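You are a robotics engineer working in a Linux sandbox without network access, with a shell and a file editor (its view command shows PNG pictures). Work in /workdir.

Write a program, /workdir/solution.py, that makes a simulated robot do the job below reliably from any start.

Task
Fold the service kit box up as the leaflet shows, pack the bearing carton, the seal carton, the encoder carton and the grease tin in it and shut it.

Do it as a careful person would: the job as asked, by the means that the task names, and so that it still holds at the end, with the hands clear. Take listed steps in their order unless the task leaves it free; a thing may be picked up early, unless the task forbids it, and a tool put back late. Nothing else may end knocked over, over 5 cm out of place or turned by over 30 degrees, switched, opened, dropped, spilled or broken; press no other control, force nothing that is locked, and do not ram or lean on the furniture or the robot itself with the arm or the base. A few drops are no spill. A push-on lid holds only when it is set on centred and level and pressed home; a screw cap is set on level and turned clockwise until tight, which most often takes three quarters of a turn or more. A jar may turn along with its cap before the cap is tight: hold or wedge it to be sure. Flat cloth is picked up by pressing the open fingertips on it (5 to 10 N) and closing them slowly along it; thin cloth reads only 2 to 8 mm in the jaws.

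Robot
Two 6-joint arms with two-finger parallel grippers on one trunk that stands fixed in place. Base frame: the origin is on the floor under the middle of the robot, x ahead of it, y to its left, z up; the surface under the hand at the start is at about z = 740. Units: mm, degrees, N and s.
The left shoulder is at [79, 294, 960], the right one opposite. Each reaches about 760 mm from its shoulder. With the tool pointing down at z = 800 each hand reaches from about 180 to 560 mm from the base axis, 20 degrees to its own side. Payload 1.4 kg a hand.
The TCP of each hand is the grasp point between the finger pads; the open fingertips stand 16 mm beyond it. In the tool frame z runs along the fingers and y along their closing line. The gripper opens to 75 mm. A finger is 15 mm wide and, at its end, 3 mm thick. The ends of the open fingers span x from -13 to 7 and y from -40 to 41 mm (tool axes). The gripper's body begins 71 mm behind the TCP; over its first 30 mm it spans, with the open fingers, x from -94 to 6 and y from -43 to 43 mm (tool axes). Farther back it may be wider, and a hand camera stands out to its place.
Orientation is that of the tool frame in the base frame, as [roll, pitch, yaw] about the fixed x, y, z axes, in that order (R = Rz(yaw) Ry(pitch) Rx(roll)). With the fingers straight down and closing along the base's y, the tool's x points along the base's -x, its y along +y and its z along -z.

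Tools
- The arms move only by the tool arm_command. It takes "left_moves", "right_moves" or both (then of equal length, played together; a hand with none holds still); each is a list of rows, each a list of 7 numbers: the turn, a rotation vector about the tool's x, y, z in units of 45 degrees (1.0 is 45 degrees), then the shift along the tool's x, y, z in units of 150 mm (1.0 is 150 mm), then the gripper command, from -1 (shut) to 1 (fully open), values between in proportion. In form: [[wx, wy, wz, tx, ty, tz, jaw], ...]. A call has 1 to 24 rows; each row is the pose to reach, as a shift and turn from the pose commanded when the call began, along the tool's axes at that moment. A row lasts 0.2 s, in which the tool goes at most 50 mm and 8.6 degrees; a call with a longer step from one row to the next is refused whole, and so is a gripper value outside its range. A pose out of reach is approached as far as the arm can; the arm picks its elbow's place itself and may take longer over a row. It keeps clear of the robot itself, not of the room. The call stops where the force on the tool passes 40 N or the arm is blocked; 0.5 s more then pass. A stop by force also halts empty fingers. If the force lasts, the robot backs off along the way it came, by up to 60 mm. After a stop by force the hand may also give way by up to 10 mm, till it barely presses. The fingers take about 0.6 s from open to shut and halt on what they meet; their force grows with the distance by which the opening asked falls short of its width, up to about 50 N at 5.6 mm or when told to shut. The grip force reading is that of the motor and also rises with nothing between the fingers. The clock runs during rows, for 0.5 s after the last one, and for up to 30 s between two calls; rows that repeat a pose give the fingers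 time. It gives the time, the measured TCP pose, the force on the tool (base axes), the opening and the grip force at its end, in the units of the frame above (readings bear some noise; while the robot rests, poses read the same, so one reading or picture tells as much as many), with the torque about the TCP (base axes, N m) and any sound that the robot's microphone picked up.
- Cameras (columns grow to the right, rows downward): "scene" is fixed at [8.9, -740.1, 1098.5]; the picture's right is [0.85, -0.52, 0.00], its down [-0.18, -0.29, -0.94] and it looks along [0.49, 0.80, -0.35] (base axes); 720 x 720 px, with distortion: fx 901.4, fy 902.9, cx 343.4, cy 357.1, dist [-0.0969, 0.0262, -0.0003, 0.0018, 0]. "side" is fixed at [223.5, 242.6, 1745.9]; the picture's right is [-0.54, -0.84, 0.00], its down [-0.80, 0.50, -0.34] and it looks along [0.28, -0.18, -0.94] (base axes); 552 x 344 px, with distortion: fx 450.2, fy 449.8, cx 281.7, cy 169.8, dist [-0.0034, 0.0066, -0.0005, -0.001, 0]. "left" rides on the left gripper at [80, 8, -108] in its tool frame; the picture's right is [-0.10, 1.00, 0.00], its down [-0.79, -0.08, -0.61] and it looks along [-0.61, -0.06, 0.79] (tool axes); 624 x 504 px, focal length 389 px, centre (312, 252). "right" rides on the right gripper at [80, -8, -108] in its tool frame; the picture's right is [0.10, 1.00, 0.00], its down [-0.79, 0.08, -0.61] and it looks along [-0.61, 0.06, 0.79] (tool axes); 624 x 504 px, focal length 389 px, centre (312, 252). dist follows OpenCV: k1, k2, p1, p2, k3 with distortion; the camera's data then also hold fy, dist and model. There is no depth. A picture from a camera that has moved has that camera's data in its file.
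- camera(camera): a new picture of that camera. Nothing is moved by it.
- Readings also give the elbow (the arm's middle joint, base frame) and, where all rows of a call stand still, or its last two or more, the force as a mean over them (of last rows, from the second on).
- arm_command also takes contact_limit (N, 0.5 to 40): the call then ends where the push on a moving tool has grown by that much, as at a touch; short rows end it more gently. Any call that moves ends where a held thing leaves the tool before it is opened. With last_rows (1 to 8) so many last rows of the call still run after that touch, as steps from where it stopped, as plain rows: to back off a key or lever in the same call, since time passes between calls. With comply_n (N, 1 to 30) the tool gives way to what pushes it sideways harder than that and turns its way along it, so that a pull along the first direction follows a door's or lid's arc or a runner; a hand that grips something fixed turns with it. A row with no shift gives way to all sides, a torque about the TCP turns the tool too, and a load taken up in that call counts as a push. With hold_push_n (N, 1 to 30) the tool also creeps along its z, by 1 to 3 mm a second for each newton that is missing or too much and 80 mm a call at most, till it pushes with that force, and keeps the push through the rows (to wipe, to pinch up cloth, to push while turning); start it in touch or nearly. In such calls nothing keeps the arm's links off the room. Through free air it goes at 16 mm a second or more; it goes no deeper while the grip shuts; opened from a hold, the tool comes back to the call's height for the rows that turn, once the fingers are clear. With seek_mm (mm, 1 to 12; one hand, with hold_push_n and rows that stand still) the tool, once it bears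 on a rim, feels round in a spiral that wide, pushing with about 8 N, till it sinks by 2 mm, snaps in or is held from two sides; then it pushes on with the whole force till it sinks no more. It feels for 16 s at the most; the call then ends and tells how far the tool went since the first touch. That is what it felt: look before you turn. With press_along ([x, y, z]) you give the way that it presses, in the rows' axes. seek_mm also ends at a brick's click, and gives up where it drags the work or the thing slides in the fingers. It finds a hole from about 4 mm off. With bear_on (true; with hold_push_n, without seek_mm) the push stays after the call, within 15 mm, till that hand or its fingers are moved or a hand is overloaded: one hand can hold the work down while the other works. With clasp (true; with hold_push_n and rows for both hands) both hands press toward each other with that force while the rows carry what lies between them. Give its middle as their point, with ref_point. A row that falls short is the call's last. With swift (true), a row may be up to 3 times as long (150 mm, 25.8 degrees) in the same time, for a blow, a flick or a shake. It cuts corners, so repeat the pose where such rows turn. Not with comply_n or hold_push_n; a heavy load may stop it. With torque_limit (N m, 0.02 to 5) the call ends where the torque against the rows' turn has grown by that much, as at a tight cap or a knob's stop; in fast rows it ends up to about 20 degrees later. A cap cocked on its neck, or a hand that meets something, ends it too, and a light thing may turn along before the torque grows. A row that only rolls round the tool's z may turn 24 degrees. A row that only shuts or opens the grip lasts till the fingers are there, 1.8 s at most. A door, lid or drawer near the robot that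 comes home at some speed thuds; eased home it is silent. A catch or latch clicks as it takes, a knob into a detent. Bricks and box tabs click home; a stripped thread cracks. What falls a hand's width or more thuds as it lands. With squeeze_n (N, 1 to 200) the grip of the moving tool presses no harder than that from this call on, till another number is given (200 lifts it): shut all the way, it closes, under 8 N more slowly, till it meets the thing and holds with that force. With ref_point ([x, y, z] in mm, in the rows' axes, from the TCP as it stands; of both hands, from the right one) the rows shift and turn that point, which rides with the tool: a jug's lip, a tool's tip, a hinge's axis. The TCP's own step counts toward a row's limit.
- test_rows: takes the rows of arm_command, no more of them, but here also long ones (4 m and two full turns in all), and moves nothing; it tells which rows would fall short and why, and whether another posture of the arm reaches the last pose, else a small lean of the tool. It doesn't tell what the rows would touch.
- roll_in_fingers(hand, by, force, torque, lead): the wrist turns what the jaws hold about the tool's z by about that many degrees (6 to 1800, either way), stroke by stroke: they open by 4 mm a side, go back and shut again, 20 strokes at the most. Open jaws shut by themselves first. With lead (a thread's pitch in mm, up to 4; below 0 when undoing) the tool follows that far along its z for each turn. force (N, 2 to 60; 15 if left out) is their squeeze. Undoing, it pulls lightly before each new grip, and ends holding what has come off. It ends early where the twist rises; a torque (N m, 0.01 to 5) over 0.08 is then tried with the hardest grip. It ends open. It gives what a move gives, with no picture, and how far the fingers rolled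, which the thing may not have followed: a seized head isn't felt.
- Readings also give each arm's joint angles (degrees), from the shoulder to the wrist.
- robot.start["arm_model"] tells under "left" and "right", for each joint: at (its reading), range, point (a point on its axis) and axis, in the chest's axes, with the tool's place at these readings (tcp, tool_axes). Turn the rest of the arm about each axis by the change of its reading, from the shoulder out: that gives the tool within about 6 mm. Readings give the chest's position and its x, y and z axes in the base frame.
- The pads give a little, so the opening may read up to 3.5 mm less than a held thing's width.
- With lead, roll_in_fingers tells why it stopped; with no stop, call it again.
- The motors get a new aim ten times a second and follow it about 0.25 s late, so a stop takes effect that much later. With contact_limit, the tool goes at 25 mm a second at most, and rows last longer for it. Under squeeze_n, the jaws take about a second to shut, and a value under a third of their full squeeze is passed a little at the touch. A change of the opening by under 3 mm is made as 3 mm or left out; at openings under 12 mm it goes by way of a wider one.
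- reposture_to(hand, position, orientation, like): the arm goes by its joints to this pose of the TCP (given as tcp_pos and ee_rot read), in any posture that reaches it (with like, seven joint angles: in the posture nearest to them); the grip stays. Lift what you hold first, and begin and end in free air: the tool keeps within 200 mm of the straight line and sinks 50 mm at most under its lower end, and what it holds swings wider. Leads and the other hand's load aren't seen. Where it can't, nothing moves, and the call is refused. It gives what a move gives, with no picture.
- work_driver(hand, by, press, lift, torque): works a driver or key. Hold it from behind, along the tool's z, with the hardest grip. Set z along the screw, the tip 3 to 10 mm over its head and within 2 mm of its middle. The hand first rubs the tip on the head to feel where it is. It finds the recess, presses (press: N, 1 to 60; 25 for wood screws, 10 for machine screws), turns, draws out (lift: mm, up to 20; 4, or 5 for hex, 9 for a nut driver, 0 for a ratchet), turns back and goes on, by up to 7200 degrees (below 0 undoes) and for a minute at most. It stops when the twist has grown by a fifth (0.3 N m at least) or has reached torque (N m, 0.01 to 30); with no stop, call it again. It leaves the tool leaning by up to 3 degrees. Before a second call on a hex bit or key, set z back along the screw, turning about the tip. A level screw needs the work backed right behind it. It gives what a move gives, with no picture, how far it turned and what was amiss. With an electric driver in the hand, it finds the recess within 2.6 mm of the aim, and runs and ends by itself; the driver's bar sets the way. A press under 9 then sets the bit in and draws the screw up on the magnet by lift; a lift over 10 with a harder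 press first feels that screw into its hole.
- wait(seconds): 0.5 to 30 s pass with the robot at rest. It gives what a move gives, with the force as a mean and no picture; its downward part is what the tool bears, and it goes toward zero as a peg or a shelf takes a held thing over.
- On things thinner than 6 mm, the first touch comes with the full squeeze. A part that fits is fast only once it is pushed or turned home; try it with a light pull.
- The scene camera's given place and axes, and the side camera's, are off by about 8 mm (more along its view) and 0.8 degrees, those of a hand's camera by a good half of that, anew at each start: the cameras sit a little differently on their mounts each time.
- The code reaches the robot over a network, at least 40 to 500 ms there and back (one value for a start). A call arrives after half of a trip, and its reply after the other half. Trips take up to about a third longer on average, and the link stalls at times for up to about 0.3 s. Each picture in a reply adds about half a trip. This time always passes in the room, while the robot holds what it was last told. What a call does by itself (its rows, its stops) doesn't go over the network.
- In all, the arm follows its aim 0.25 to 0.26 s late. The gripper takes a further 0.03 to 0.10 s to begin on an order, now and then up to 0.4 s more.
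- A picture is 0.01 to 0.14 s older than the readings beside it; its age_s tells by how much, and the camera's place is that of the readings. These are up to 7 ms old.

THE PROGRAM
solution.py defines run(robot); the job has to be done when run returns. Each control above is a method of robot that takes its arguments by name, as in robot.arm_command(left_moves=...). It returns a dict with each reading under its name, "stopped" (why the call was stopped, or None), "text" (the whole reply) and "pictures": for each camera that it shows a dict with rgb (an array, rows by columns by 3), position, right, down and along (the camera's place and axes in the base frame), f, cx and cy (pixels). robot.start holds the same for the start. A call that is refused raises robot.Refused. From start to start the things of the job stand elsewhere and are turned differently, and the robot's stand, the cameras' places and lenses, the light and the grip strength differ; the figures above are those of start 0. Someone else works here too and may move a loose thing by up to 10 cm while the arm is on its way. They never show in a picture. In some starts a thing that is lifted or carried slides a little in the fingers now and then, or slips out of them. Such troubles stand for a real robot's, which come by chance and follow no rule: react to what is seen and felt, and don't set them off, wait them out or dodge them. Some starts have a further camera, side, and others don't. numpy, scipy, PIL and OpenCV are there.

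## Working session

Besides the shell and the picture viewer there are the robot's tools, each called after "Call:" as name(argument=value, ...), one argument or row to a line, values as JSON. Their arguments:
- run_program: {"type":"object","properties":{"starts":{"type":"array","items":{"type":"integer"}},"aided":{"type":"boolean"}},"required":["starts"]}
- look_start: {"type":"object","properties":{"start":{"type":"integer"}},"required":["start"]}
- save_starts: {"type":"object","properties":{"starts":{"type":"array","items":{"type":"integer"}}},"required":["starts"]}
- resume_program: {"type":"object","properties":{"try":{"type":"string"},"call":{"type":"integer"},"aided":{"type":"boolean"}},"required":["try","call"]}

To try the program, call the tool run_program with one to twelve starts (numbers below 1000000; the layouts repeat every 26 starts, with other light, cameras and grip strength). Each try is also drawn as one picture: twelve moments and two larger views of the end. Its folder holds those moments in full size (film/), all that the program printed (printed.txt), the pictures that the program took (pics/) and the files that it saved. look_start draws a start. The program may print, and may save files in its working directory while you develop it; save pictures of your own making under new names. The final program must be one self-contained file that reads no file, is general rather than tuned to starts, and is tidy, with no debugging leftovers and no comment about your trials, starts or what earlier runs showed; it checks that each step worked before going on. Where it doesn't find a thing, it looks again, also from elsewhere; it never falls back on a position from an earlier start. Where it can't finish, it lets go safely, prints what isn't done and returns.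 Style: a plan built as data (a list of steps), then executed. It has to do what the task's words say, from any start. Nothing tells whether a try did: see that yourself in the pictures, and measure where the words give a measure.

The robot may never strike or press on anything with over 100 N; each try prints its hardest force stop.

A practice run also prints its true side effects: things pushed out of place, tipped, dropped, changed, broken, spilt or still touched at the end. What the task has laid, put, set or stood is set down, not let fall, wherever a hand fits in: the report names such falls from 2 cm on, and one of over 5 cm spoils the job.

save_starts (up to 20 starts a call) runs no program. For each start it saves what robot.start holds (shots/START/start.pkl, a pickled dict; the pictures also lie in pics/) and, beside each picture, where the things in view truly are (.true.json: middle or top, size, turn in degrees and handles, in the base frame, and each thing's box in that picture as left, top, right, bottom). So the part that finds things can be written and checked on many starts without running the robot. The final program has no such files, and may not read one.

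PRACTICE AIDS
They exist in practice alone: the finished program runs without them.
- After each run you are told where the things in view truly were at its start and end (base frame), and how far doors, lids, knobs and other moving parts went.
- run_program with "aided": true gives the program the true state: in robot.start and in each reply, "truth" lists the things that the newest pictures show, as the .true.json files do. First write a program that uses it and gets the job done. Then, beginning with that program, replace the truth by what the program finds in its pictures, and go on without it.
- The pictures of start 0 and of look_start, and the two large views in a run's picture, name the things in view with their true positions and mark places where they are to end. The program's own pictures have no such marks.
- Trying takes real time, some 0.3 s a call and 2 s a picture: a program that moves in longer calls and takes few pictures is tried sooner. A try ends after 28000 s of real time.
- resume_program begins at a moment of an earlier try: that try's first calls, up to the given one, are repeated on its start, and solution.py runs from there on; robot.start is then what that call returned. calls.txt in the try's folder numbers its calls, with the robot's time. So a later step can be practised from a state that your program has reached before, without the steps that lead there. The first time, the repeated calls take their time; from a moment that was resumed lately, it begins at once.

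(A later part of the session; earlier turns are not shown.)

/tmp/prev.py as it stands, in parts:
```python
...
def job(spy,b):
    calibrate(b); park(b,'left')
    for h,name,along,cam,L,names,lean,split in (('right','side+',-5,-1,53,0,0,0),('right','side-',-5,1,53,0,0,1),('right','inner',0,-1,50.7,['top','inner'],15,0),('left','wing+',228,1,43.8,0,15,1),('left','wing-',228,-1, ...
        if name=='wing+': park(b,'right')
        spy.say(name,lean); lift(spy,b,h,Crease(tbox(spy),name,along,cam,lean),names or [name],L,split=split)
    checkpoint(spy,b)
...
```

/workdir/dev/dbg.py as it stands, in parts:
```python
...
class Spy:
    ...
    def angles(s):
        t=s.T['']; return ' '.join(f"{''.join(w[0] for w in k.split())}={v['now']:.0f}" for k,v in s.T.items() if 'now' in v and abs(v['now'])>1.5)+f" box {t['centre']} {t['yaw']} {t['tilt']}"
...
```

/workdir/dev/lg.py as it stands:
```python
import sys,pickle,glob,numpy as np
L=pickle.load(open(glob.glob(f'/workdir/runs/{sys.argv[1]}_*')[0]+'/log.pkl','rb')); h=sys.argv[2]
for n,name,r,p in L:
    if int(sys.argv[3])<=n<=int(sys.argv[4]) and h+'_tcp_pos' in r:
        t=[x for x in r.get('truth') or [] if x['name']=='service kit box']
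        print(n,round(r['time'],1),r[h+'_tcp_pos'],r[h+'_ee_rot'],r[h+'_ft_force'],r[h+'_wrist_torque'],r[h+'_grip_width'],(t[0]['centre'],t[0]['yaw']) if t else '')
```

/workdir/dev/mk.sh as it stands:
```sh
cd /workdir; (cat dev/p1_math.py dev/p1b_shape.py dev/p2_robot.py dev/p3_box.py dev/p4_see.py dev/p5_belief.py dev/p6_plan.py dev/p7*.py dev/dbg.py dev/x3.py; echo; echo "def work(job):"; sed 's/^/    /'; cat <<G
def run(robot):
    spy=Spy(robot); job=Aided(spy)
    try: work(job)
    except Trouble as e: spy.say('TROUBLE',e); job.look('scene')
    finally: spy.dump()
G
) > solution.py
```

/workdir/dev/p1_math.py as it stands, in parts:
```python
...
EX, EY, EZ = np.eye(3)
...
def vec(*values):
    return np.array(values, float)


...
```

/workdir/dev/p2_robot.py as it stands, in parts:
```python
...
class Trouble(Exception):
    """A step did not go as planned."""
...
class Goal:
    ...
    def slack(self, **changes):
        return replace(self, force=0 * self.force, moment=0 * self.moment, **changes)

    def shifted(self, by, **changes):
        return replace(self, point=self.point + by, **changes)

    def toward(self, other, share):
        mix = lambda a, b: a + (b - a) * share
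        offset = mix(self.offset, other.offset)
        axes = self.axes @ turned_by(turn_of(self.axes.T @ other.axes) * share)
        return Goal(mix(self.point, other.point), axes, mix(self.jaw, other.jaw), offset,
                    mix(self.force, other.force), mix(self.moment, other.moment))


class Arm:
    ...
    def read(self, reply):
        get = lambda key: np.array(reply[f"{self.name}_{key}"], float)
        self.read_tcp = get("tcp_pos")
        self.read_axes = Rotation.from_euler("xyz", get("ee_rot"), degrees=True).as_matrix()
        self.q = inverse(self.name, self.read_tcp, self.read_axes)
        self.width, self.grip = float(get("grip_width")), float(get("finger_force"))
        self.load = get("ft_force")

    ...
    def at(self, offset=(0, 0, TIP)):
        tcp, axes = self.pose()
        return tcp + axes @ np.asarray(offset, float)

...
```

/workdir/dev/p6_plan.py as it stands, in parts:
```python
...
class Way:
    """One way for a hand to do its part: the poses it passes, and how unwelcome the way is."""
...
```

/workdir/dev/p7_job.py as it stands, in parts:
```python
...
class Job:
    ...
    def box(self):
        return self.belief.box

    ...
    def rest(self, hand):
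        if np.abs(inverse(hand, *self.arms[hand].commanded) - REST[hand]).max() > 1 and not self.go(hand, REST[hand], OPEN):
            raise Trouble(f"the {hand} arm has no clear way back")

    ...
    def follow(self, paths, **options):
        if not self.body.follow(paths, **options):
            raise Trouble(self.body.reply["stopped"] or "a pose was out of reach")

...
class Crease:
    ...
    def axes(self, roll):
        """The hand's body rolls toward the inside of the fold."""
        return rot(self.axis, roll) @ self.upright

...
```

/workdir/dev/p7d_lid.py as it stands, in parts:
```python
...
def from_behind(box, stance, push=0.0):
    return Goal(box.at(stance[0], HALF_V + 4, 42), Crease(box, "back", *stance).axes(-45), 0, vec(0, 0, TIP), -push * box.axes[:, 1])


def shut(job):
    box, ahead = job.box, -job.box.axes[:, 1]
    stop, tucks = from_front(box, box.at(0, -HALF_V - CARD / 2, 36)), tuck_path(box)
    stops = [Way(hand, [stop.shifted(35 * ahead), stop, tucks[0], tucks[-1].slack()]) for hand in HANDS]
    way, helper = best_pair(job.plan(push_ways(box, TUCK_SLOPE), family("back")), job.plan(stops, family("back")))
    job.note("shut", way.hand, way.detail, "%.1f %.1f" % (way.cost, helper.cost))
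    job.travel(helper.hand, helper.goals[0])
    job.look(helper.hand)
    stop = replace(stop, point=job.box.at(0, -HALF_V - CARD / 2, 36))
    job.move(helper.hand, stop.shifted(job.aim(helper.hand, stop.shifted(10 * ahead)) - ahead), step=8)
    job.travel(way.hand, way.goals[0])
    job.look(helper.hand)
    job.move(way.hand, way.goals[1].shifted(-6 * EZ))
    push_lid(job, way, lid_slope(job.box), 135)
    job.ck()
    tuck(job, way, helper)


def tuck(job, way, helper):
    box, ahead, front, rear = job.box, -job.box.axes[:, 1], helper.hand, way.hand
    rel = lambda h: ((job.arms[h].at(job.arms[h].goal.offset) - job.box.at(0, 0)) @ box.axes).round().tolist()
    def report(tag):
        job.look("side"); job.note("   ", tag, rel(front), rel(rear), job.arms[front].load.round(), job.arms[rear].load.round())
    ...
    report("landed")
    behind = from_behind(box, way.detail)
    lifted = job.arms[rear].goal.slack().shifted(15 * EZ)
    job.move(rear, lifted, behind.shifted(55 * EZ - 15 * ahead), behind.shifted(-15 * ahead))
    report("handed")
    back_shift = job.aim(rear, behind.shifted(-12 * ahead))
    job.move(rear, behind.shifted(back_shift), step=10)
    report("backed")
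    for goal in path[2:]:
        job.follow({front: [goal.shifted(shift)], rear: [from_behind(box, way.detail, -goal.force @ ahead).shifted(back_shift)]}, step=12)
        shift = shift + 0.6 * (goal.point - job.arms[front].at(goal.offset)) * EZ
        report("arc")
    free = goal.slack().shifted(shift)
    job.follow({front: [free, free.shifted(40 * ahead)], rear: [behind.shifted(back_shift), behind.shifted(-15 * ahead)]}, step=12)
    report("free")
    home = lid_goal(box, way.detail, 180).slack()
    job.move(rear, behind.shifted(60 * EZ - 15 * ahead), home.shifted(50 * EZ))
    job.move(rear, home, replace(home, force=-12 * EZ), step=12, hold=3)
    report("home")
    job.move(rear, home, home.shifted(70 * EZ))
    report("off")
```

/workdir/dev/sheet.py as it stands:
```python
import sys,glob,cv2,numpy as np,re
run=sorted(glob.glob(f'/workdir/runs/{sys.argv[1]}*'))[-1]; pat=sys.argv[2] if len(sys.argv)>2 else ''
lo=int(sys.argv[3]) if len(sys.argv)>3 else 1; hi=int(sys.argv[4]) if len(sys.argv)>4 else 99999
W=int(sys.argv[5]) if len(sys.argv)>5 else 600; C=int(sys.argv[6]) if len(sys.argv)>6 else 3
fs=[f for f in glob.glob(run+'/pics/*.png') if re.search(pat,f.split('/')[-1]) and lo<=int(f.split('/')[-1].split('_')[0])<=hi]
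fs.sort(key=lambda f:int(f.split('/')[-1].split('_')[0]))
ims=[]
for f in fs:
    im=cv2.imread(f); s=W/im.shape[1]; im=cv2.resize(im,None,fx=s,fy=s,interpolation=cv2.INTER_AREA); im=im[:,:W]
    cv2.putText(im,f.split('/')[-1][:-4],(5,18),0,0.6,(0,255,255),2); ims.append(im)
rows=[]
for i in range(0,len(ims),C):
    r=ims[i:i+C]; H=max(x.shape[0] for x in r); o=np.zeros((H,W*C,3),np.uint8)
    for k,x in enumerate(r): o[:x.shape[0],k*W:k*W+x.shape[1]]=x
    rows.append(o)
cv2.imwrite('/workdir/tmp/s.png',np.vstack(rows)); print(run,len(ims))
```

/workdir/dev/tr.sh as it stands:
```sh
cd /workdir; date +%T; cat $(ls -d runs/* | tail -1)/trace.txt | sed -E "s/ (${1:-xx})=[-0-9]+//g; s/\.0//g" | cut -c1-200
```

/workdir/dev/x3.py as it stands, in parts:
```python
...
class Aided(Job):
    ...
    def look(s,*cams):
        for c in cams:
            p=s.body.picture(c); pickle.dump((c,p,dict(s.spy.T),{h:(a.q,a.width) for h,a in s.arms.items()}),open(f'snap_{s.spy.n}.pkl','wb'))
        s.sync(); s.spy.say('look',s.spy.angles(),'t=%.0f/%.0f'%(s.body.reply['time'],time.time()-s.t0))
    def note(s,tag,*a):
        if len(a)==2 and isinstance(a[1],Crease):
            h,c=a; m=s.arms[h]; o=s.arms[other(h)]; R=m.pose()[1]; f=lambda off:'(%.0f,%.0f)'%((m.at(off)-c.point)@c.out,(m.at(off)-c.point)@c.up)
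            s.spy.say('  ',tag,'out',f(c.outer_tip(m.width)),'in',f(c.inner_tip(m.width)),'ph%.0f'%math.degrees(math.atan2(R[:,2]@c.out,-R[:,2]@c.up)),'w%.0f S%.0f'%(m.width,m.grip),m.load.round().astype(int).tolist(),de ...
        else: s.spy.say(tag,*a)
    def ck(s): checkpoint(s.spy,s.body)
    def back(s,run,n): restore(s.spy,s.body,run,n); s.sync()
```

Call:
resume_program(
  try="065_start17",
  call=565,
  aided=true,
)

```text
start 17: the program ran to its end; ended at 1009 s after 58 calls; force stops 0; side effects: none; picture: runs/066_start17/film.png
truly, at the start (base frame, mm): service kit box middle [391.0, -77.0, 741.0], turned 0.0 degrees; bearing carton middle [302.0, -438.0, 748.0], turned 109.0 degrees; service kit box inside top [391.0, -75.0, 743.0], turned 0.0 degrees; seal carton middle [438.0, -441.0, 748.0], turned -105.0 degrees; encoder carton middle [551.0, 367.0, 749.0], turned 67.0 degrees; grease tin middle [265.0, 311.0, 749.0], turned 45.0 degrees; service kit box left back ear middle [273.0, 31.0, 741.0], turned to 0.0 degrees (shut 90.0, open 0.0); service kit box left lid wing middle [284.0, 138.0, 741.0], turned to 0.0 degrees (shut 90.0, open 0.0); service kit box back wall middle [391.0, 31.0, 741.0], turned to -0.0 degrees (shut 90.0, open 0.0); service kit box left side middle [272.0, -76.0, 741.0], turned to 0.0 degrees (shut 90.0, open 0.0); service kit box lid middle [391.0, 134.0, 741.0], turned to 0.0 degrees (shut 90.0, open 0.0); service kit box left front ear middle [272.0, -184.0, 741.0], turned to -0.0 degrees (shut 90.0, open 0.0); service kit box front wall middle [390.0, -185.0, 741.0], turned to -0.0 degrees (shut 90.0, open 0.0); service kit box wall top middle [390.0, -215.0, 741.0], turned to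 -0.0 degrees (shut 90.0, open 0.0); service kit box inner wall middle [390.0, -244.0, 741.0], turned to -0.0 degrees (shut 90.0, open 0.0); service kit box lid flap middle [391.0, 233.0, 741.0], turned to 0.0 degrees (shut 90.0, open 0.0)
truly, at the end (base frame, mm): service kit box middle [398.0, -202.0, 741.0], turned 1.0 degrees; bearing carton middle [359.0, -235.0, 751.0], turned -92.0 degrees; service kit box inside top [398.0, -200.0, 743.0], turned 1.0 degrees; seal carton middle [438.0, -230.0, 751.0], turned 91.0 degrees; encoder carton middle [357.0, -171.0, 752.0], turned -89.0 degrees; grease tin middle [435.0, -164.0, 752.0], turned -118.0 degrees; service kit box wall top middle [400.0, -281.0, 795.0], turned to 79.3 degrees (shut 90.0, open 0.0); service kit box lid flap middle [396.0, -91.0, 943.0], turned to 68.1 degrees (shut 90.0, open 0.0); service kit box inner wall middle [400.0, -277.0, 770.0], turned to 99.8 degrees (shut 90.0, open 0.0); service kit box front wall middle [400.0, -284.0, 768.0], turned to 89.6 degrees (shut 90.0, open 0.0); service kit box left lid wing middle [309.0, -100.0, 862.0], turned to 89.5 degrees (shut 90.0, open 0.0); service kit box left side middle [307.0, -204.0, 768.0], turned to 90.9 degrees (shut 90.0, open 0.0); service kit box lid middle [396.0, -78.0, 857.0], turned to 37.5 degrees (shut 90.0, open 0.0); service kit box right lid wing middle [484.0, -96.0, 862.0], turned to 89.0 degrees (shut 90.0, open 0.0); service kit box right side middle [490.0, -200.0, 768.0], turned to 90.4 degrees (shut 90.0, open 0.0); service kit box left back ear middle [335.0, -125.0, 768.0], turned to 89.6 degrees (shut 90.0, open 0.0)
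truly, parts that move: service kit box left back ear turns from 90 (shut) to 0 (open) degrees: 0 at the start, 0 to 90.1 on the way, 89.6 at the end; service kit box left lid wing turns from 90 (shut) to 0 (open) degrees: 0 at the start, 0 to 156.9 on the way, 89.5 at the end; service kit box back wall turns from 90 (shut) to 0 (open) degrees: -0 at the start, -0.1 to 90.5 on the way, 47.6 at the end; service kit box left side turns from 90 (shut) to 0 (open) degrees: 0 at the start, 0 to 91.2 on the way, 90.9 at the end; service kit box lid turns from 90 (shut) to 0 (open) degrees: 0 at the start, -0.6 to 67.8 on the way, 37.5 at the end; service kit box left front ear turns from 90 (shut) to 0 (open) degrees: -0 at the start, -0 to -0 on the way, -0 at the end; service kit box front wall turns from 90 (shut) to 0 (open) degrees: -0 at the start, -0 to 90.4 on the way, 89.6 at the end; service kit box wall top turns from 90 (shut) to 0 (open) degrees: -0 at the start, -0 to 80.4 on the way, 79.3 at the end
```

```bash
cd /workdir; bash dev/tr.sh 'lfe|rfe|fw|wt|iw|ls|rs|lbe|rbe|llw|rlw' | cut -c1-130
```

```text
04:45:37
565 shut left (0, -1, 10) 0.3 0.6
567 look bw=34 lf=68 box [394, -113, 741] 2 0 t=944/3
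573 look bw=33 lf=68 box [393, -110, 741] 1 0 t=955/8
576 look bw=48 lf=68 box [393, -110, 741] 1 0 t=957/10
576   slope 50 [ 3.  3. -0.] [ 2.  2. -0.] [-3.  1. -0.]
578 look bw=65 l=3 lf=68 box [393, -110, 741] 1 0 t=959/12
578   slope 70 [3. 1. 3.] [3. 2. 2.] [-2.  0. -1.]
580 look bw=81 l=5 lf=68 box [393, -110, 741] 1 0 t=960/13
580   slope 88 [-2. -0. -5.] [ 2.  2. -1.] [4. 0. 0.]
582 look bw=90 l=12 lf=68 box [393, -110, 741] 1 0 t=962/14
582   slope 104 [-0. -1. -2.] [ 2.  1. -2.] [-2.  2.  1.]
584 look bw=90 l=28 lf=68 box [393, -110, 742] 1 0 t=963/16
584   slope 120 [-0. -3.  1.] [ 2. -1. -2.] [-4.  6. -0.]
586 look bw=90 l=44 lf=68 box [393, -110, 741] 1 0 t=964/17
586   slope 135 [-0. -2.  2.] [ 2. -2. -0.] [-6.  7.  0.]
586 CHECKPOINT 586
589 look bw=90 l=57 lf=68 box [393, -110, 741] 1 0 t=967/19
589   slope 148 [-0. -1.  1.] [ 2. -3.  0.] [-0.  1.  3.]
591 look bw=90 l=66 lf=68 box [393, -110, 741] 1 0 t=968/20
591   slope 157 [-1.  0.  0.] [ 1. -2.  0.] [-4.  4.  1.]
596 look bw=90 l=68 lf=75 box [393, -110, 741] 1 0 t=973/23
596     landed [0, -74, 92] [0, -31, 102] [-5. -0.  2.] [-1.  3.  0.]
598 look bw=90 l=68 lf=75 box [393, -110, 741] 1 0 t=975/25
598     handed [0, -74, 91] [0, 98, 44] [-1. -0.  0.] [ 0. -1.  2.]
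603 look bw=90 l=68 lf=75 box [393, -110, 741] 1 0 t=979/27
603     backed [0, -74, 91] [-1, 86, 41] [-1. -0.  1.] [-2.  2.  0.]
605 look bw=69 l=40 lf=69 box [392, -139, 741] 2 0 t=980/29
605     arc [-4, -32, 85] [-5, 104, 46] [-2. -1.  3.] [ 2. -0. -3.]
607 look bw=69 l=39 lf=68 box [392, -149, 741] 2 0 t=982/30
607     arc [-9, -5, 82] [-9, 99, 59] [-4. -0.  1.] [-3.  2.  1.]
609 look bw=70 l=37 lf=69 box [393, -156, 741] 4 0 t=983/31
609     arc [-10, 30, 97] [-15, 92, 75] [ 2. -2. -2.] [-1.  2.  0.]
611 look bw=70 l=38 lf=69 box [393, -157, 741] 4 0 t=984/33
611     arc [-12, 24, 67] [-15, 93, 75] [-0. -1.  2.] [0. 1. 0.]
613 look bw=48 l=38 lf=69 box [395, -162, 741] 3 0 t=987/35
613     free [-2, -51, 45] [-2, 148, 40] [ 2.  1. -0.] [ 1. -2. -4.]
616 look bw=70 l=56 lf=82 box [399, -196, 741] 0 0 t=993/38
616     home [-4, -39, 35] [1, 60, 96] [-1. -6.  0.] [-2. 11. 26.]
618 look bw=72 l=49 lf=68 box [398, -200, 741] 1 0 t=995/40
618     off [-3, -24, 39] [1, 48, 135] [-1. -0. -0.] [-7.  8. -2.]
623 look bw=48 l=38 lf=68 box [398, -202, 741] 1 0 t=1008/46
623 CHECKPOINT 623
```

```bash
cd /workdir; ls runs/066_start17/pics | grep png | tr '\n' ' '; python3 dev/sheet.py 066 'side' 660 690 552 2; python3 dev/lg.py 066 right 592 606 | cut -c1-200;  python3 dev/lg.py 066 left 592 606 | cut -c1-200
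```

```text
636_side.png 638_right.png 644_right.png 648_side.png 650_side.png 652_side.png 654_side.png 656_side.png 658_side.png 661_side.png 663_right.png 668_side.png 670_side.png 675_side.png 677_side.png 679_side.png 681_side.png 683_side.png 685_side.png 688_side.png 690_side.png 695_scene.png 696_side.png /workdir/runs/066_start17 11
592 969.4 [393.1, -213.9, 847.7] [176.5, 51.2, -91.2] [4.3, -1.2, -0.2] [-0.05, 0.04, 0.04] 74.6 ([393.0, -110.0, 741.0], 1.0)
593 970.5 [395.6, -207.4, 850.0] [177.1, 52.3, -90.4] [-3.2, 1.1, 0.6] [-0.14, -0.03, -0.03] 74.6 ([393.0, -110.0, 741.0], 1.0)
594 971.3 [397.0, -206.1, 851.7] [177.6, 52.7, -89.9] [-0.9, -0.7, 0.6] [-0.1, 0.06, -0.01] 74.6 ([393.0, -110.0, 741.0], 1.0)
595 972.8 [396.8, -196.7, 840.8] [177.0, 51.7, -90.5] [-4.6, -0.4, 2.5] [0.05, 0.07, -0.01] 74.6 ([393.0, -110.0, 741.0], 1.0)
597 975.3 [396.6, -196.8, 840.5] [176.9, 51.7, -90.6] [-1.0, -0.5, 0.0] [-0.02, 0.01, 0.0] 74.6 ([393.0, -110.0, 741.0], 1.0)
599 976.3 [396.6, -196.7, 840.5] [176.9, 51.7, -90.6] [-0.7, -0.3, 0.7] [0.0, 0.0, 0.01] 74.6 ([393.0, -110.0, 741.0], 1.0)
600 977.2 [396.6, -196.7, 840.5] [176.9, 51.7, -90.6] [-1.1, 0.5, 1.0] [-0.02, 0.03, 0.0] 74.6 ([393.0, -110.0, 741.0], 1.0)
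601 978.0 [396.6, -196.7, 840.5] [176.9, 51.7, -90.6] [-0.8, -1.0, 1.1] [0.02, -0.02, 0.03] 74.6 ([393.0, -110.0, 741.0], 1.0)
602 979.1 [396.6, -196.6, 840.5] [176.8, 51.7, -90.6] [-0.8, -0.5, 1.3] [0.02, 0.0, 0.0] 74.6 ([393.0, -110.0, 741.0], 1.0)
604 980.4 [391.2, -183.9, 834.2] [175.5, 52.3, -90.7] [-1.7, -0.9, 2.8] [-0.1, 0.03, 0.02] 74.6 ([392.0, -136.0, 742.0], 2.0)
606 981.6 [386.1, -168.1, 830.5] [174.1, 55.2, -91.1] [-3.7, -0.1, 0.9] [-0.1, -0.09, 0.03] 74.6 ([392.0, -149.0, 741.0], 2.0)
592 969.4 [386.3, -137.3, 869.3] [-146.3, 6.4, -172.8] [-1.1, 1.9, 1.7] [-0.02, 0.02, -0.02] 0.0 ([393.0, -110.0, 741.0], 1.0)
593 970.5 [386.3, -137.4, 869.3] [-146.3, 6.4, -172.8] [-1.9, 2.6, 1.1] [-0.03, -0.03, -0.02] 0.0 ([393.0, -110.0, 741.0], 1.0)
594 971.3 [386.3, -137.4, 869.3] [-146.3, 6.4, -172.8] [-1.3, 3.5, 0.1] [-0.03, 0.04, -0.03] 0.0 ([393.0, -110.0, 741.0], 1.0)
595 972.8 [386.2, -137.5, 869.3] [-146.3, 6.4, -172.8] [-1.0, 2.7, 0.1] [0.03, -0.01, 0.02] 0.0 ([393.0, -110.0, 741.0], 1.0)
597 975.3 [382.2, -1.2, 810.2] [-129.8, 6.0, -170.9] [0.1, -0.8, 2.1] [0.13, 0.09, 0.05] 0.0 ([393.0, -110.0, 741.0], 1.0)
599 976.3 [380.6, -3.1, 809.4] [-129.9, 5.8, -171.0] [-1.3, -0.1, 0.6] [0.02, -0.02, -0.02] 0.0 ([393.0, -110.0, 741.0], 1.0)
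600 977.2 [383.3, -2.5, 810.8] [-130.1, 6.0, -171.3] [0.3, -0.6, 1.4] [0.03, 0.09, 0.05] 0.0 ([393.0, -110.0, 741.0], 1.0)
601 978.0 [383.0, -3.0, 809.6] [-130.6, 6.2, -171.2] [1.8, -1.5, -2.0] [-0.03, -0.05, 0.02] 0.0 ([393.0, -110.0, 741.0], 1.0)
602 979.1 [381.5, -12.8, 807.0] [-130.0, 5.4, -171.2] [-1.8, 1.9, 0.4] [0.0, 0.01, 0.03] 0.0 ([393.0, -110.0, 741.0], 1.0)
604 980.4 [376.3, -23.8, 812.4] [-128.4, 5.2, -172.5] [1.9, -0.2, -2.9] [0.12, -0.08, 0.04] 0.0 ([392.0, -136.0, 742.0], 2.0)
606 981.6 [372.1, -37.1, 825.0] [-124.9, 5.3, -174.1] [-3.1, 2.3, 0.6] [0.01, -0.08, 0.1] 0.0 ([392.0, -149.0, 741.0], 2.0)
```

View /workdir/tmp/s.png

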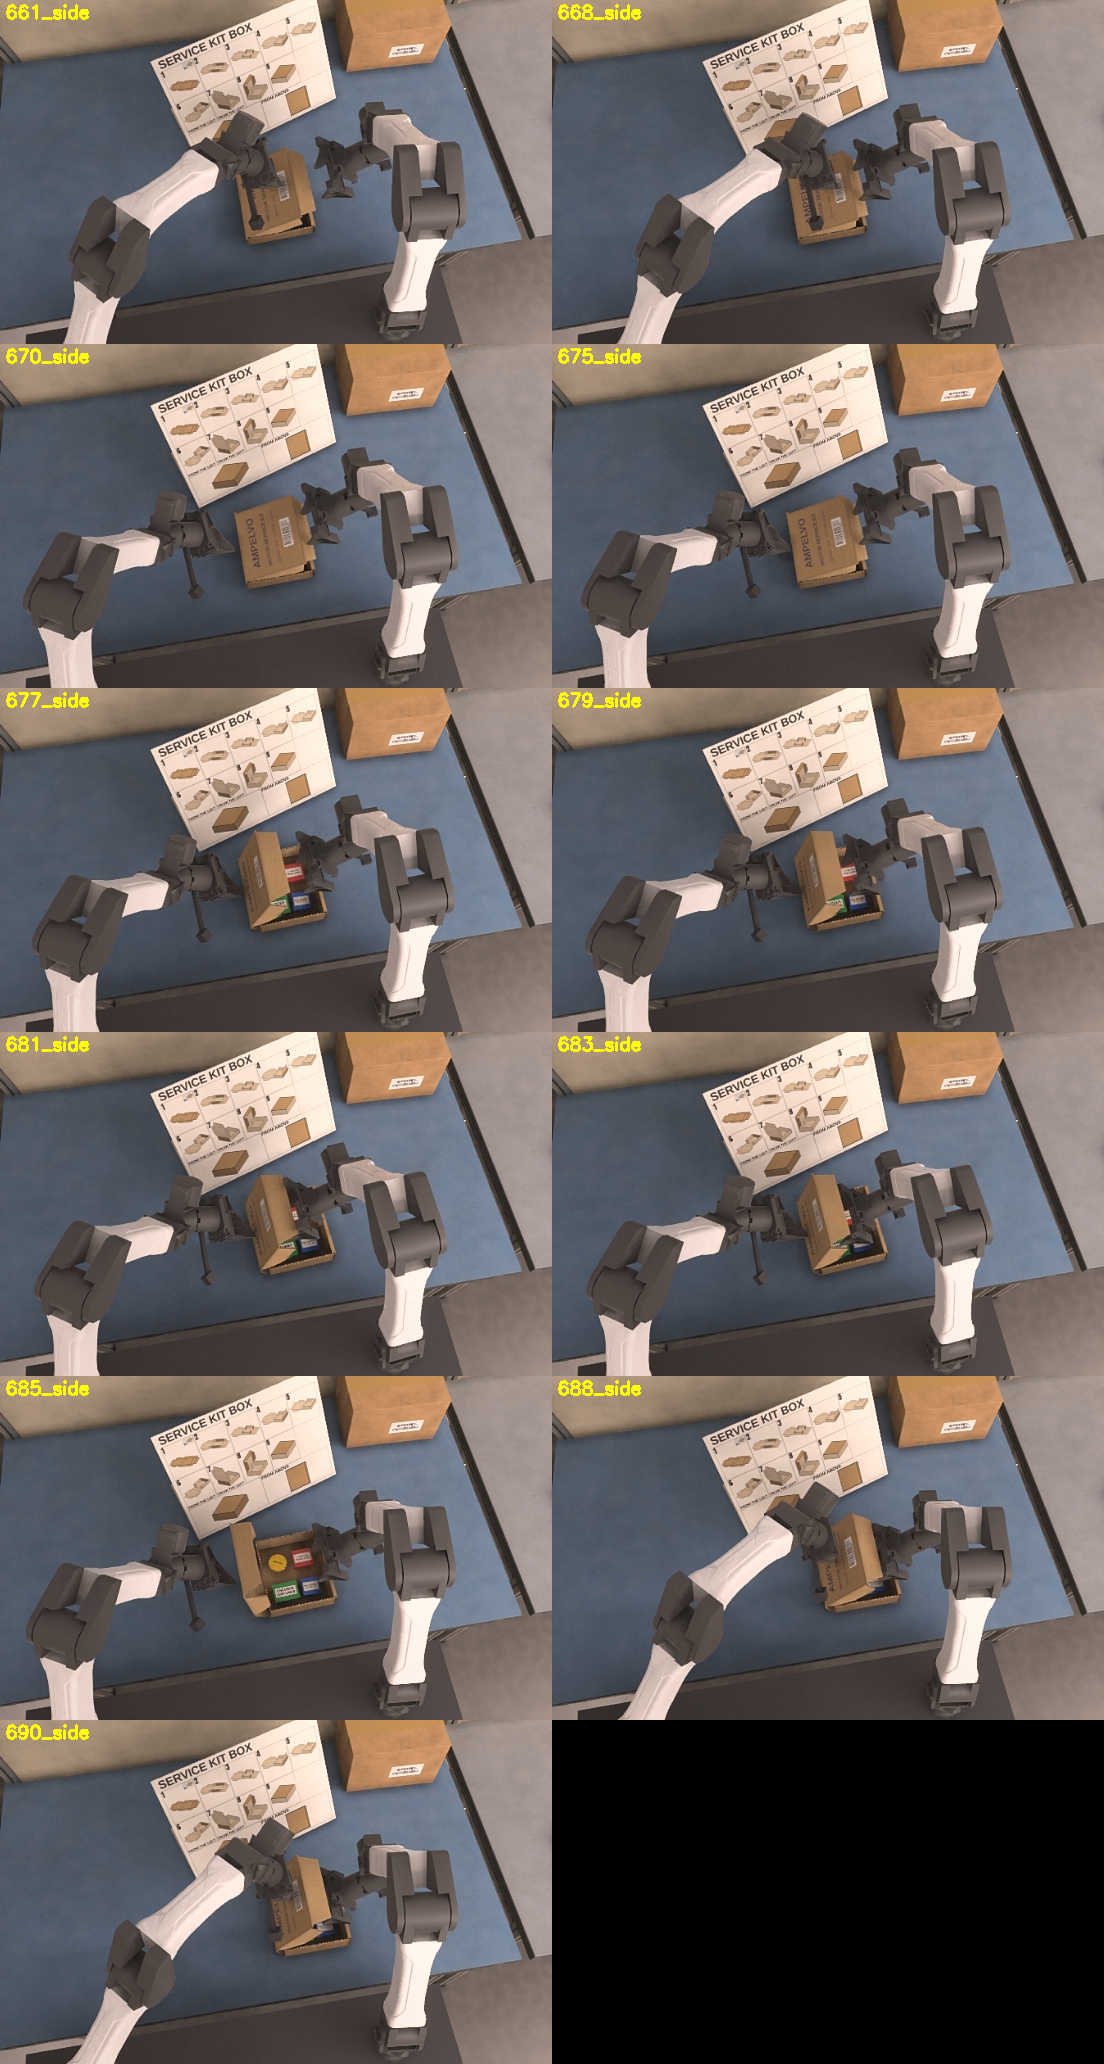

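```bash
cd /workdir; python3 - <<'E'
s=open('dev/p7d_lid.py').read()
old=s[s.index("    for goal in path[2:]:\n        job.follow({front"):s.index("    free = goal.slack().shifted(shift)")]
s=s.replace(old,'''    job.ck()
    for goal in [a.toward(b, k / 4) for a, b in zip(path[1:], path[2:]) for k in (1, 2, 3, 4)]:
        job.follow({front: [goal.shifted(shift)], rear: [from_behind(box, way.detail, -goal.force @ ahead).shifted(back_shift)]}, step=12)
        report("arc %s" % ((goal.point - box.at(0, 0)) @ box.axes).round())
        if job.box.angles["lid"] < 55: raise Trouble("slipped")
''')
open('dev/p7d_lid.py','w').write(s)
E
cat > tmp/body.txt <<'E'
job.back('066',586); job.shift=vec(2,-2,0)
tuck(job,Way('left',[],0,(0,-1,10)),Way('right',[]))
job.rest('left'); job.rest('right'); job.look('scene','side')
job.ck()
E
bash dev/mk.sh < tmp/body.txt
```

```text
(no output)
```

Call:
resume_program(
  try="066_start17",
  call=586,
  aided=true,
)

```text
start 17: the program ran to its end; ended at 983 s after 24 calls; force stops 0; side effects: sk box back is still touched; picture: runs/067_start17/film.png
truly, at the start (base frame, mm): service kit box middle [391.0, -77.0, 741.0], turned 0.0 degrees; bearing carton middle [302.0, -438.0, 748.0], turned 109.0 degrees; service kit box inside top [391.0, -75.0, 743.0], turned 0.0 degrees; seal carton middle [438.0, -441.0, 748.0], turned -105.0 degrees; encoder carton middle [551.0, 367.0, 749.0], turned 67.0 degrees; grease tin middle [265.0, 311.0, 749.0], turned 45.0 degrees; service kit box left back ear middle [273.0, 31.0, 741.0], turned to 0.0 degrees (shut 90.0, open 0.0); service kit box left lid wing middle [284.0, 138.0, 741.0], turned to 0.0 degrees (shut 90.0, open 0.0); service kit box back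 wall middle [391.0, 31.0, 741.0], turned to -0.0 degrees (shut 90.0, open 0.0); service kit box left side middle [272.0, -76.0, 741.0], turned to 0.0 degrees (shut 90.0, open 0.0); service kit box lid middle [391.0, 134.0, 741.0], turned to 0.0 degrees (shut 90.0, open 0.0); service kit box left front ear middle [272.0, -184.0, 741.0], turned to -0.0 degrees (shut 90.0, open 0.0); service kit box front wall middle [390.0, -185.0, 741.0], turned to -0.0 degrees (shut 90.0, open 0.0); service kit box wall top middle [390.0, -215.0, 741.0], turned to -0.0 degrees (shut 90.0, open 0.0); service kit box inner wall middle [390.0, -244.0, 741.0], turned to -0.0 degrees (shut 90.0, open 0.0); service kit box lid flap middle [391.0, 233.0, 741.0], turned to 0.0 degrees (shut 90.0, open 0.0)
truly, at the end (base frame, mm): service kit box middle [392.0, -133.0, 741.0], turned 2.0 degrees; bearing carton middle [354.0, -168.0, 751.0], turned -91.0 degrees; seal carton middle [432.0, -162.0, 751.0], turned 92.0 degrees; encoder carton middle [350.0, -104.0, 752.0], turned -88.0 degrees; grease tin middle [429.0, -98.0, 752.0], turned -118.0 degrees; service kit box back wall middle [389.0, -43.0, 767.0], turned to 70.2 degrees (shut 90.0, open 0.0); service kit box wall top middle [395.0, -212.0, 795.0], turned to 79.3 degrees (shut 90.0, open 0.0); service kit box inner wall middle [395.0, -208.0, 770.0], turned to 99.8 degrees (shut 90.0, open 0.0); service kit box front wall middle [395.0, -215.0, 768.0], turned to 89.6 degrees (shut 90.0, open 0.0); service kit box lid middle [390.0, -60.0, 863.0], turned to 39.6 degrees (shut 90.0, open 0.0); service kit box left back ear middle [328.0, -57.0, 768.0], turned to 89.9 degrees (shut 90.0, open 0.0); service kit box right back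 ear middle [452.0, -53.0, 768.0], turned to 90.5 degrees (shut 90.0, open 0.0); service kit box left lid wing middle [304.0, -83.0, 860.0], turned to 89.6 degrees (shut 90.0, open 0.0); service kit box right lid wing middle [478.0, -77.0, 860.0], turned to 89.0 degrees (shut 90.0, open 0.0); service kit box left side middle [301.0, -136.0, 768.0], turned to 90.9 degrees (shut 90.0, open 0.0); service kit box lid flap middle [392.0, -108.0, 936.0], turned to 68.3 degrees (shut 90.0, open 0.0)
truly, parts that move: service kit box left back ear turns from 90 (shut) to 0 (open) degrees: 0 at the start, 0 to 90 on the way, 89.9 at the end; service kit box left lid wing turns from 90 (shut) to 0 (open) degrees: 0 at the start, 0 to 89.7 on the way, 89.6 at the end; service kit box back wall turns from 90 (shut) to 0 (open) degrees: -0 at the start, -0 to 90.5 on the way, 70.2 at the end; service kit box left side turns from 90 (shut) to 0 (open) degrees: 0 at the start, 0 to 91 on the way, 90.9 at the end; service kit box lid turns from 90 (shut) to 0 (open) degrees: 0 at the start, -0.4 to 67.2 on the way, 39.6 at the end; service kit box left front ear turns from 90 (shut) to 0 (open) degrees: -0 at the start, -0 to -0 on the way, -0 at the end; service kit box front wall turns from 90 (shut) to 0 (open) degrees: -0 at the start, -0 to 89.6 on the way, 89.6 at the end; service kit box wall top turns from 90 (shut) to 0 (open) degrees: -0 at the start, -0 to 79.3 on the way, 79.3 at the end
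```

```bash
cd /workdir; bash dev/tr.sh 'lfe|rfe|fw|wt|iw|ls|rs|lbe|rbe|llw|rlw' | cut -c1-130
```

```text
04:47:22
589 look bw=90 l=57 lf=68 box [393, -110, 741] 1 0 t=967/2
589   slope 148 [-0. -1.  0.] [ 2. -3.  0.] [-2.  4.  1.]
591 look bw=90 l=66 lf=68 box [393, -110, 741] 1 0 t=968/3
591   slope 157 [-0.  0.  1.] [ 2. -3.  1.] [-7.  7. -0.]
596 look bw=90 l=67 lf=74 box [393, -110, 741] 1 0 t=973/6
596     landed [1, -74, 92] [0, -31, 102] [-1. -1.  1.] [-1.  2.  1.]
598 look bw=90 l=67 lf=74 box [393, -110, 741] 1 0 t=975/7
598     handed [1, -74, 92] [-1, 97, 45] [-1. -0.  1.] [ 0. -0.  1.]
603 look bw=90 l=67 lf=74 box [393, -110, 741] 1 0 t=979/10
603     backed [1, -74, 92] [2, 87, 43] [-0. -1.  0.] [1. 0. 1.]
603 CHECKPOINT 603
605 look bw=90 l=67 lf=80 box [393, -110, 741] 1 0 t=980/11
605     arc [ -0. -74.  89.] [0, -72, 91] [0, 84, 43] [-4. -2.  1.] [-0.  3.  1.]
607 look bw=90 l=67 lf=86 box [393, -110, 741] 1 0 t=981/12
607     arc [  0. -73.  87.] [1, -71, 89] [-0, 84, 44] [ 1. -4.  1.] [ 1.  3. -2.]
609 look bw=70 l=40 lf=68 box [392, -133, 741] 2 0 t=982/13
609     arc [ -0. -72.  86.] [-2, -40, 85] [-3, 102, 46] [ 4. -2. -1.] [-2.  2.  1.]
609 TROUBLE slipped
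610 look bw=70 l=40 lf=68 box [392, -133, 741] 2 0 t=982/14
```

```bash
cd /workdir; cat > tmp/body.txt <<'E'
job.back('067',603)
box=job.box; A,B=job.arms['left'],job.arms['right']; ga,gb=A.goal,B.goal; v=box.axes[:,1]
rel = lambda h: ((job.arms[h].at(job.arms[h].goal.offset) - job.box.at(0, 0)) @ box.axes).round(1).tolist()
T=job.spy.T
for k in range(12):
    job.follow({'right':[gb.shifted(k*.5*v-k*.6*EZ,force=gb.force+k*.5*v)],'left':[replace(ga,force=-(1.5+k*.5)*v)]})
    job.look('side',*(['right','scene'] if k in(0,4) else [])); job.note(rel('right'),rel('left'),[T[n]['now'] for n in('back wall','lid','lid flap')],T['lid flap']['pivot'],T['lid']['pivot'])
    if job.box.angles['lid']<55: break
E
bash dev/mk.sh < tmp/body.txt
```

```text
(no output)
```

Call:
resume_program(
  try="067_start17",
  call=603,
  aided=true,
)

```text
start 17: the program ran to its end; ended at 988 s after 18 calls; force stops 0; side effects: sk box back is still touched; picture: runs/068_start17/film.png
truly, at the start (base frame, mm): service kit box middle [391.0, -77.0, 741.0], turned 0.0 degrees; bearing carton middle [302.0, -438.0, 748.0], turned 109.0 degrees; service kit box inside top [391.0, -75.0, 743.0], turned 0.0 degrees; seal carton middle [438.0, -441.0, 748.0], turned -105.0 degrees; encoder carton middle [551.0, 367.0, 749.0], turned 67.0 degrees; grease tin middle [265.0, 311.0, 749.0], turned 45.0 degrees; service kit box left back ear middle [273.0, 31.0, 741.0], turned to 0.0 degrees (shut 90.0, open 0.0); service kit box left lid wing middle [284.0, 138.0, 741.0], turned to 0.0 degrees (shut 90.0, open 0.0); service kit box back wall middle [391.0, 31.0, 741.0], turned to -0.0 degrees (shut 90.0, open 0.0); service kit box left side middle [272.0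, -76.0, 741.0], turned to 0.0 degrees (shut 90.0, open 0.0); service kit box lid middle [391.0, 134.0, 741.0], turned to 0.0 degrees (shut 90.0, open 0.0); service kit box left front ear middle [272.0, -184.0, 741.0], turned to -0.0 degrees (shut 90.0, open 0.0); service kit box front wall middle [390.0, -185.0, 741.0], turned to -0.0 degrees (shut 90.0, open 0.0); service kit box wall top middle [390.0, -215.0, 741.0], turned to -0.0 degrees (shut 90.0, open 0.0); service kit box inner wall middle [390.0, -244.0, 741.0], turned to -0.0 degrees (shut 90.0, open 0.0); service kit box lid flap middle [391.0, 233.0, 741.0], turned to 0.0 degrees (shut 90.0, open 0.0)
truly, at the end (base frame, mm): service kit box middle [392.0, -136.0, 741.0], turned 2.0 degrees; bearing carton middle [353.0, -170.0, 751.0], turned -91.0 degrees; seal carton middle [432.0, -165.0, 751.0], turned 92.0 degrees; encoder carton middle [350.0, -107.0, 752.0], turned -88.0 degrees; grease tin middle [429.0, -101.0, 752.0], turned -118.0 degrees; service kit box back wall middle [389.0, -44.0, 766.0], turned to 68.2 degrees (shut 90.0, open 0.0); service kit box wall top middle [394.0, -214.0, 795.0], turned to 79.3 degrees (shut 90.0, open 0.0); service kit box lid middle [390.0, -57.0, 864.0], turned to 39.2 degrees (shut 90.0, open 0.0); service kit box inner wall middle [394.0, -211.0, 770.0], turned to 99.8 degrees (shut 90.0, open 0.0); service kit box left back ear middle [328.0, -59.0, 768.0], turned to 89.9 degrees (shut 90.0, open 0.0); service kit box front wall middle [394.0, -218.0, 768.0], turned to 89.6 degrees (shut 90.0, open 0.0); service kit box right back ear middle [452.0, -56.0, 768.0], turned to 90.5 degrees (shut 90.0, open 0.0); service kit box left lid wing middle [303.0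, -81.0, 861.0], turned to 89.6 degrees (shut 90.0, open 0.0); service kit box right lid wing middle [478.0, -75.0, 861.0], turned to 89.0 degrees (shut 90.0, open 0.0); service kit box left side middle [301.0, -139.0, 768.0], turned to 90.9 degrees (shut 90.0, open 0.0); service kit box right side middle [483.0, -133.0, 768.0], turned to 90.4 degrees (shut 90.0, open 0.0)
truly, parts that move: service kit box left back ear turns from 90 (shut) to 0 (open) degrees: 0 at the start, 0 to 90 on the way, 89.9 at the end; service kit box left lid wing turns from 90 (shut) to 0 (open) degrees: 0 at the start, 0 to 89.6 on the way, 89.6 at the end; service kit box back wall turns from 90 (shut) to 0 (open) degrees: -0 at the start, -0 to 90.5 on the way, 68.2 at the end; service kit box left side turns from 90 (shut) to 0 (open) degrees: 0 at the start, 0 to 90.9 on the way, 90.9 at the end; service kit box lid turns from 90 (shut) to 0 (open) degrees: 0 at the start, 0 to 67.2 on the way, 39.2 at the end; service kit box left front ear turns from 90 (shut) to 0 (open) degrees: -0 at the start, -0 to -0 on the way, -0 at the end; service kit box front wall turns from 90 (shut) to 0 (open) degrees: -0 at the start, -0 to 89.6 on the way, 89.6 at the end; service kit box wall top turns from 90 (shut) to 0 (open) degrees: -0 at the start, -0 to 79.3 on the way, 79.3 at the end
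```

```bash
cd /workdir; bash dev/tr.sh 'lfe|rfe|fw|wt|iw|ls|rs|lbe|rbe|llw|rlw' | grep -v look | cut -c1-130; python3 dev/sheet.py 068 'right|scene' 677 999 620 2
```

```text
04:48:38
607 [0.9, -74, 92.3] [0.4, 84, 43.7] [90.5, 66.9, 75] [394, -170, 854] [391, -29, 794]
609 [0.9, -73.6, 91.8] [0, 84.4, 43.2] [90.4, 66.8, 76.4] [394, -170, 854] [391, -29, 794]
611 [0.7, -72.1, 91.7] [-0.2, 83.7, 43.4] [90.4, 66.6, 80.8] [394, -170, 854] [391, -29, 794]
613 [0.8, -71.2, 91.5] [-0.2, 83.6, 43.5] [90.4, 66.6, 84] [394, -170, 854] [391, -29, 794]
617 [0.9, -69.7, 90.8] [-0.3, 83.5, 43.5] [90.4, 66.5, 88.4] [394, -170, 855] [391, -29, 794]
619 [0.7, -68.1, 90.3] [-0.3, 83.4, 43.7] [90.4, 58.4, 97.5] [394, -160, 874] [391, -29, 794]
621 [-1.5, -35.9, 89.5] [-1.9, 104.3, 45.9] [68.2, 39.2, 68.4] [390, -80, 937] [389, -35, 791]
/workdir/runs/068_start17 4
```

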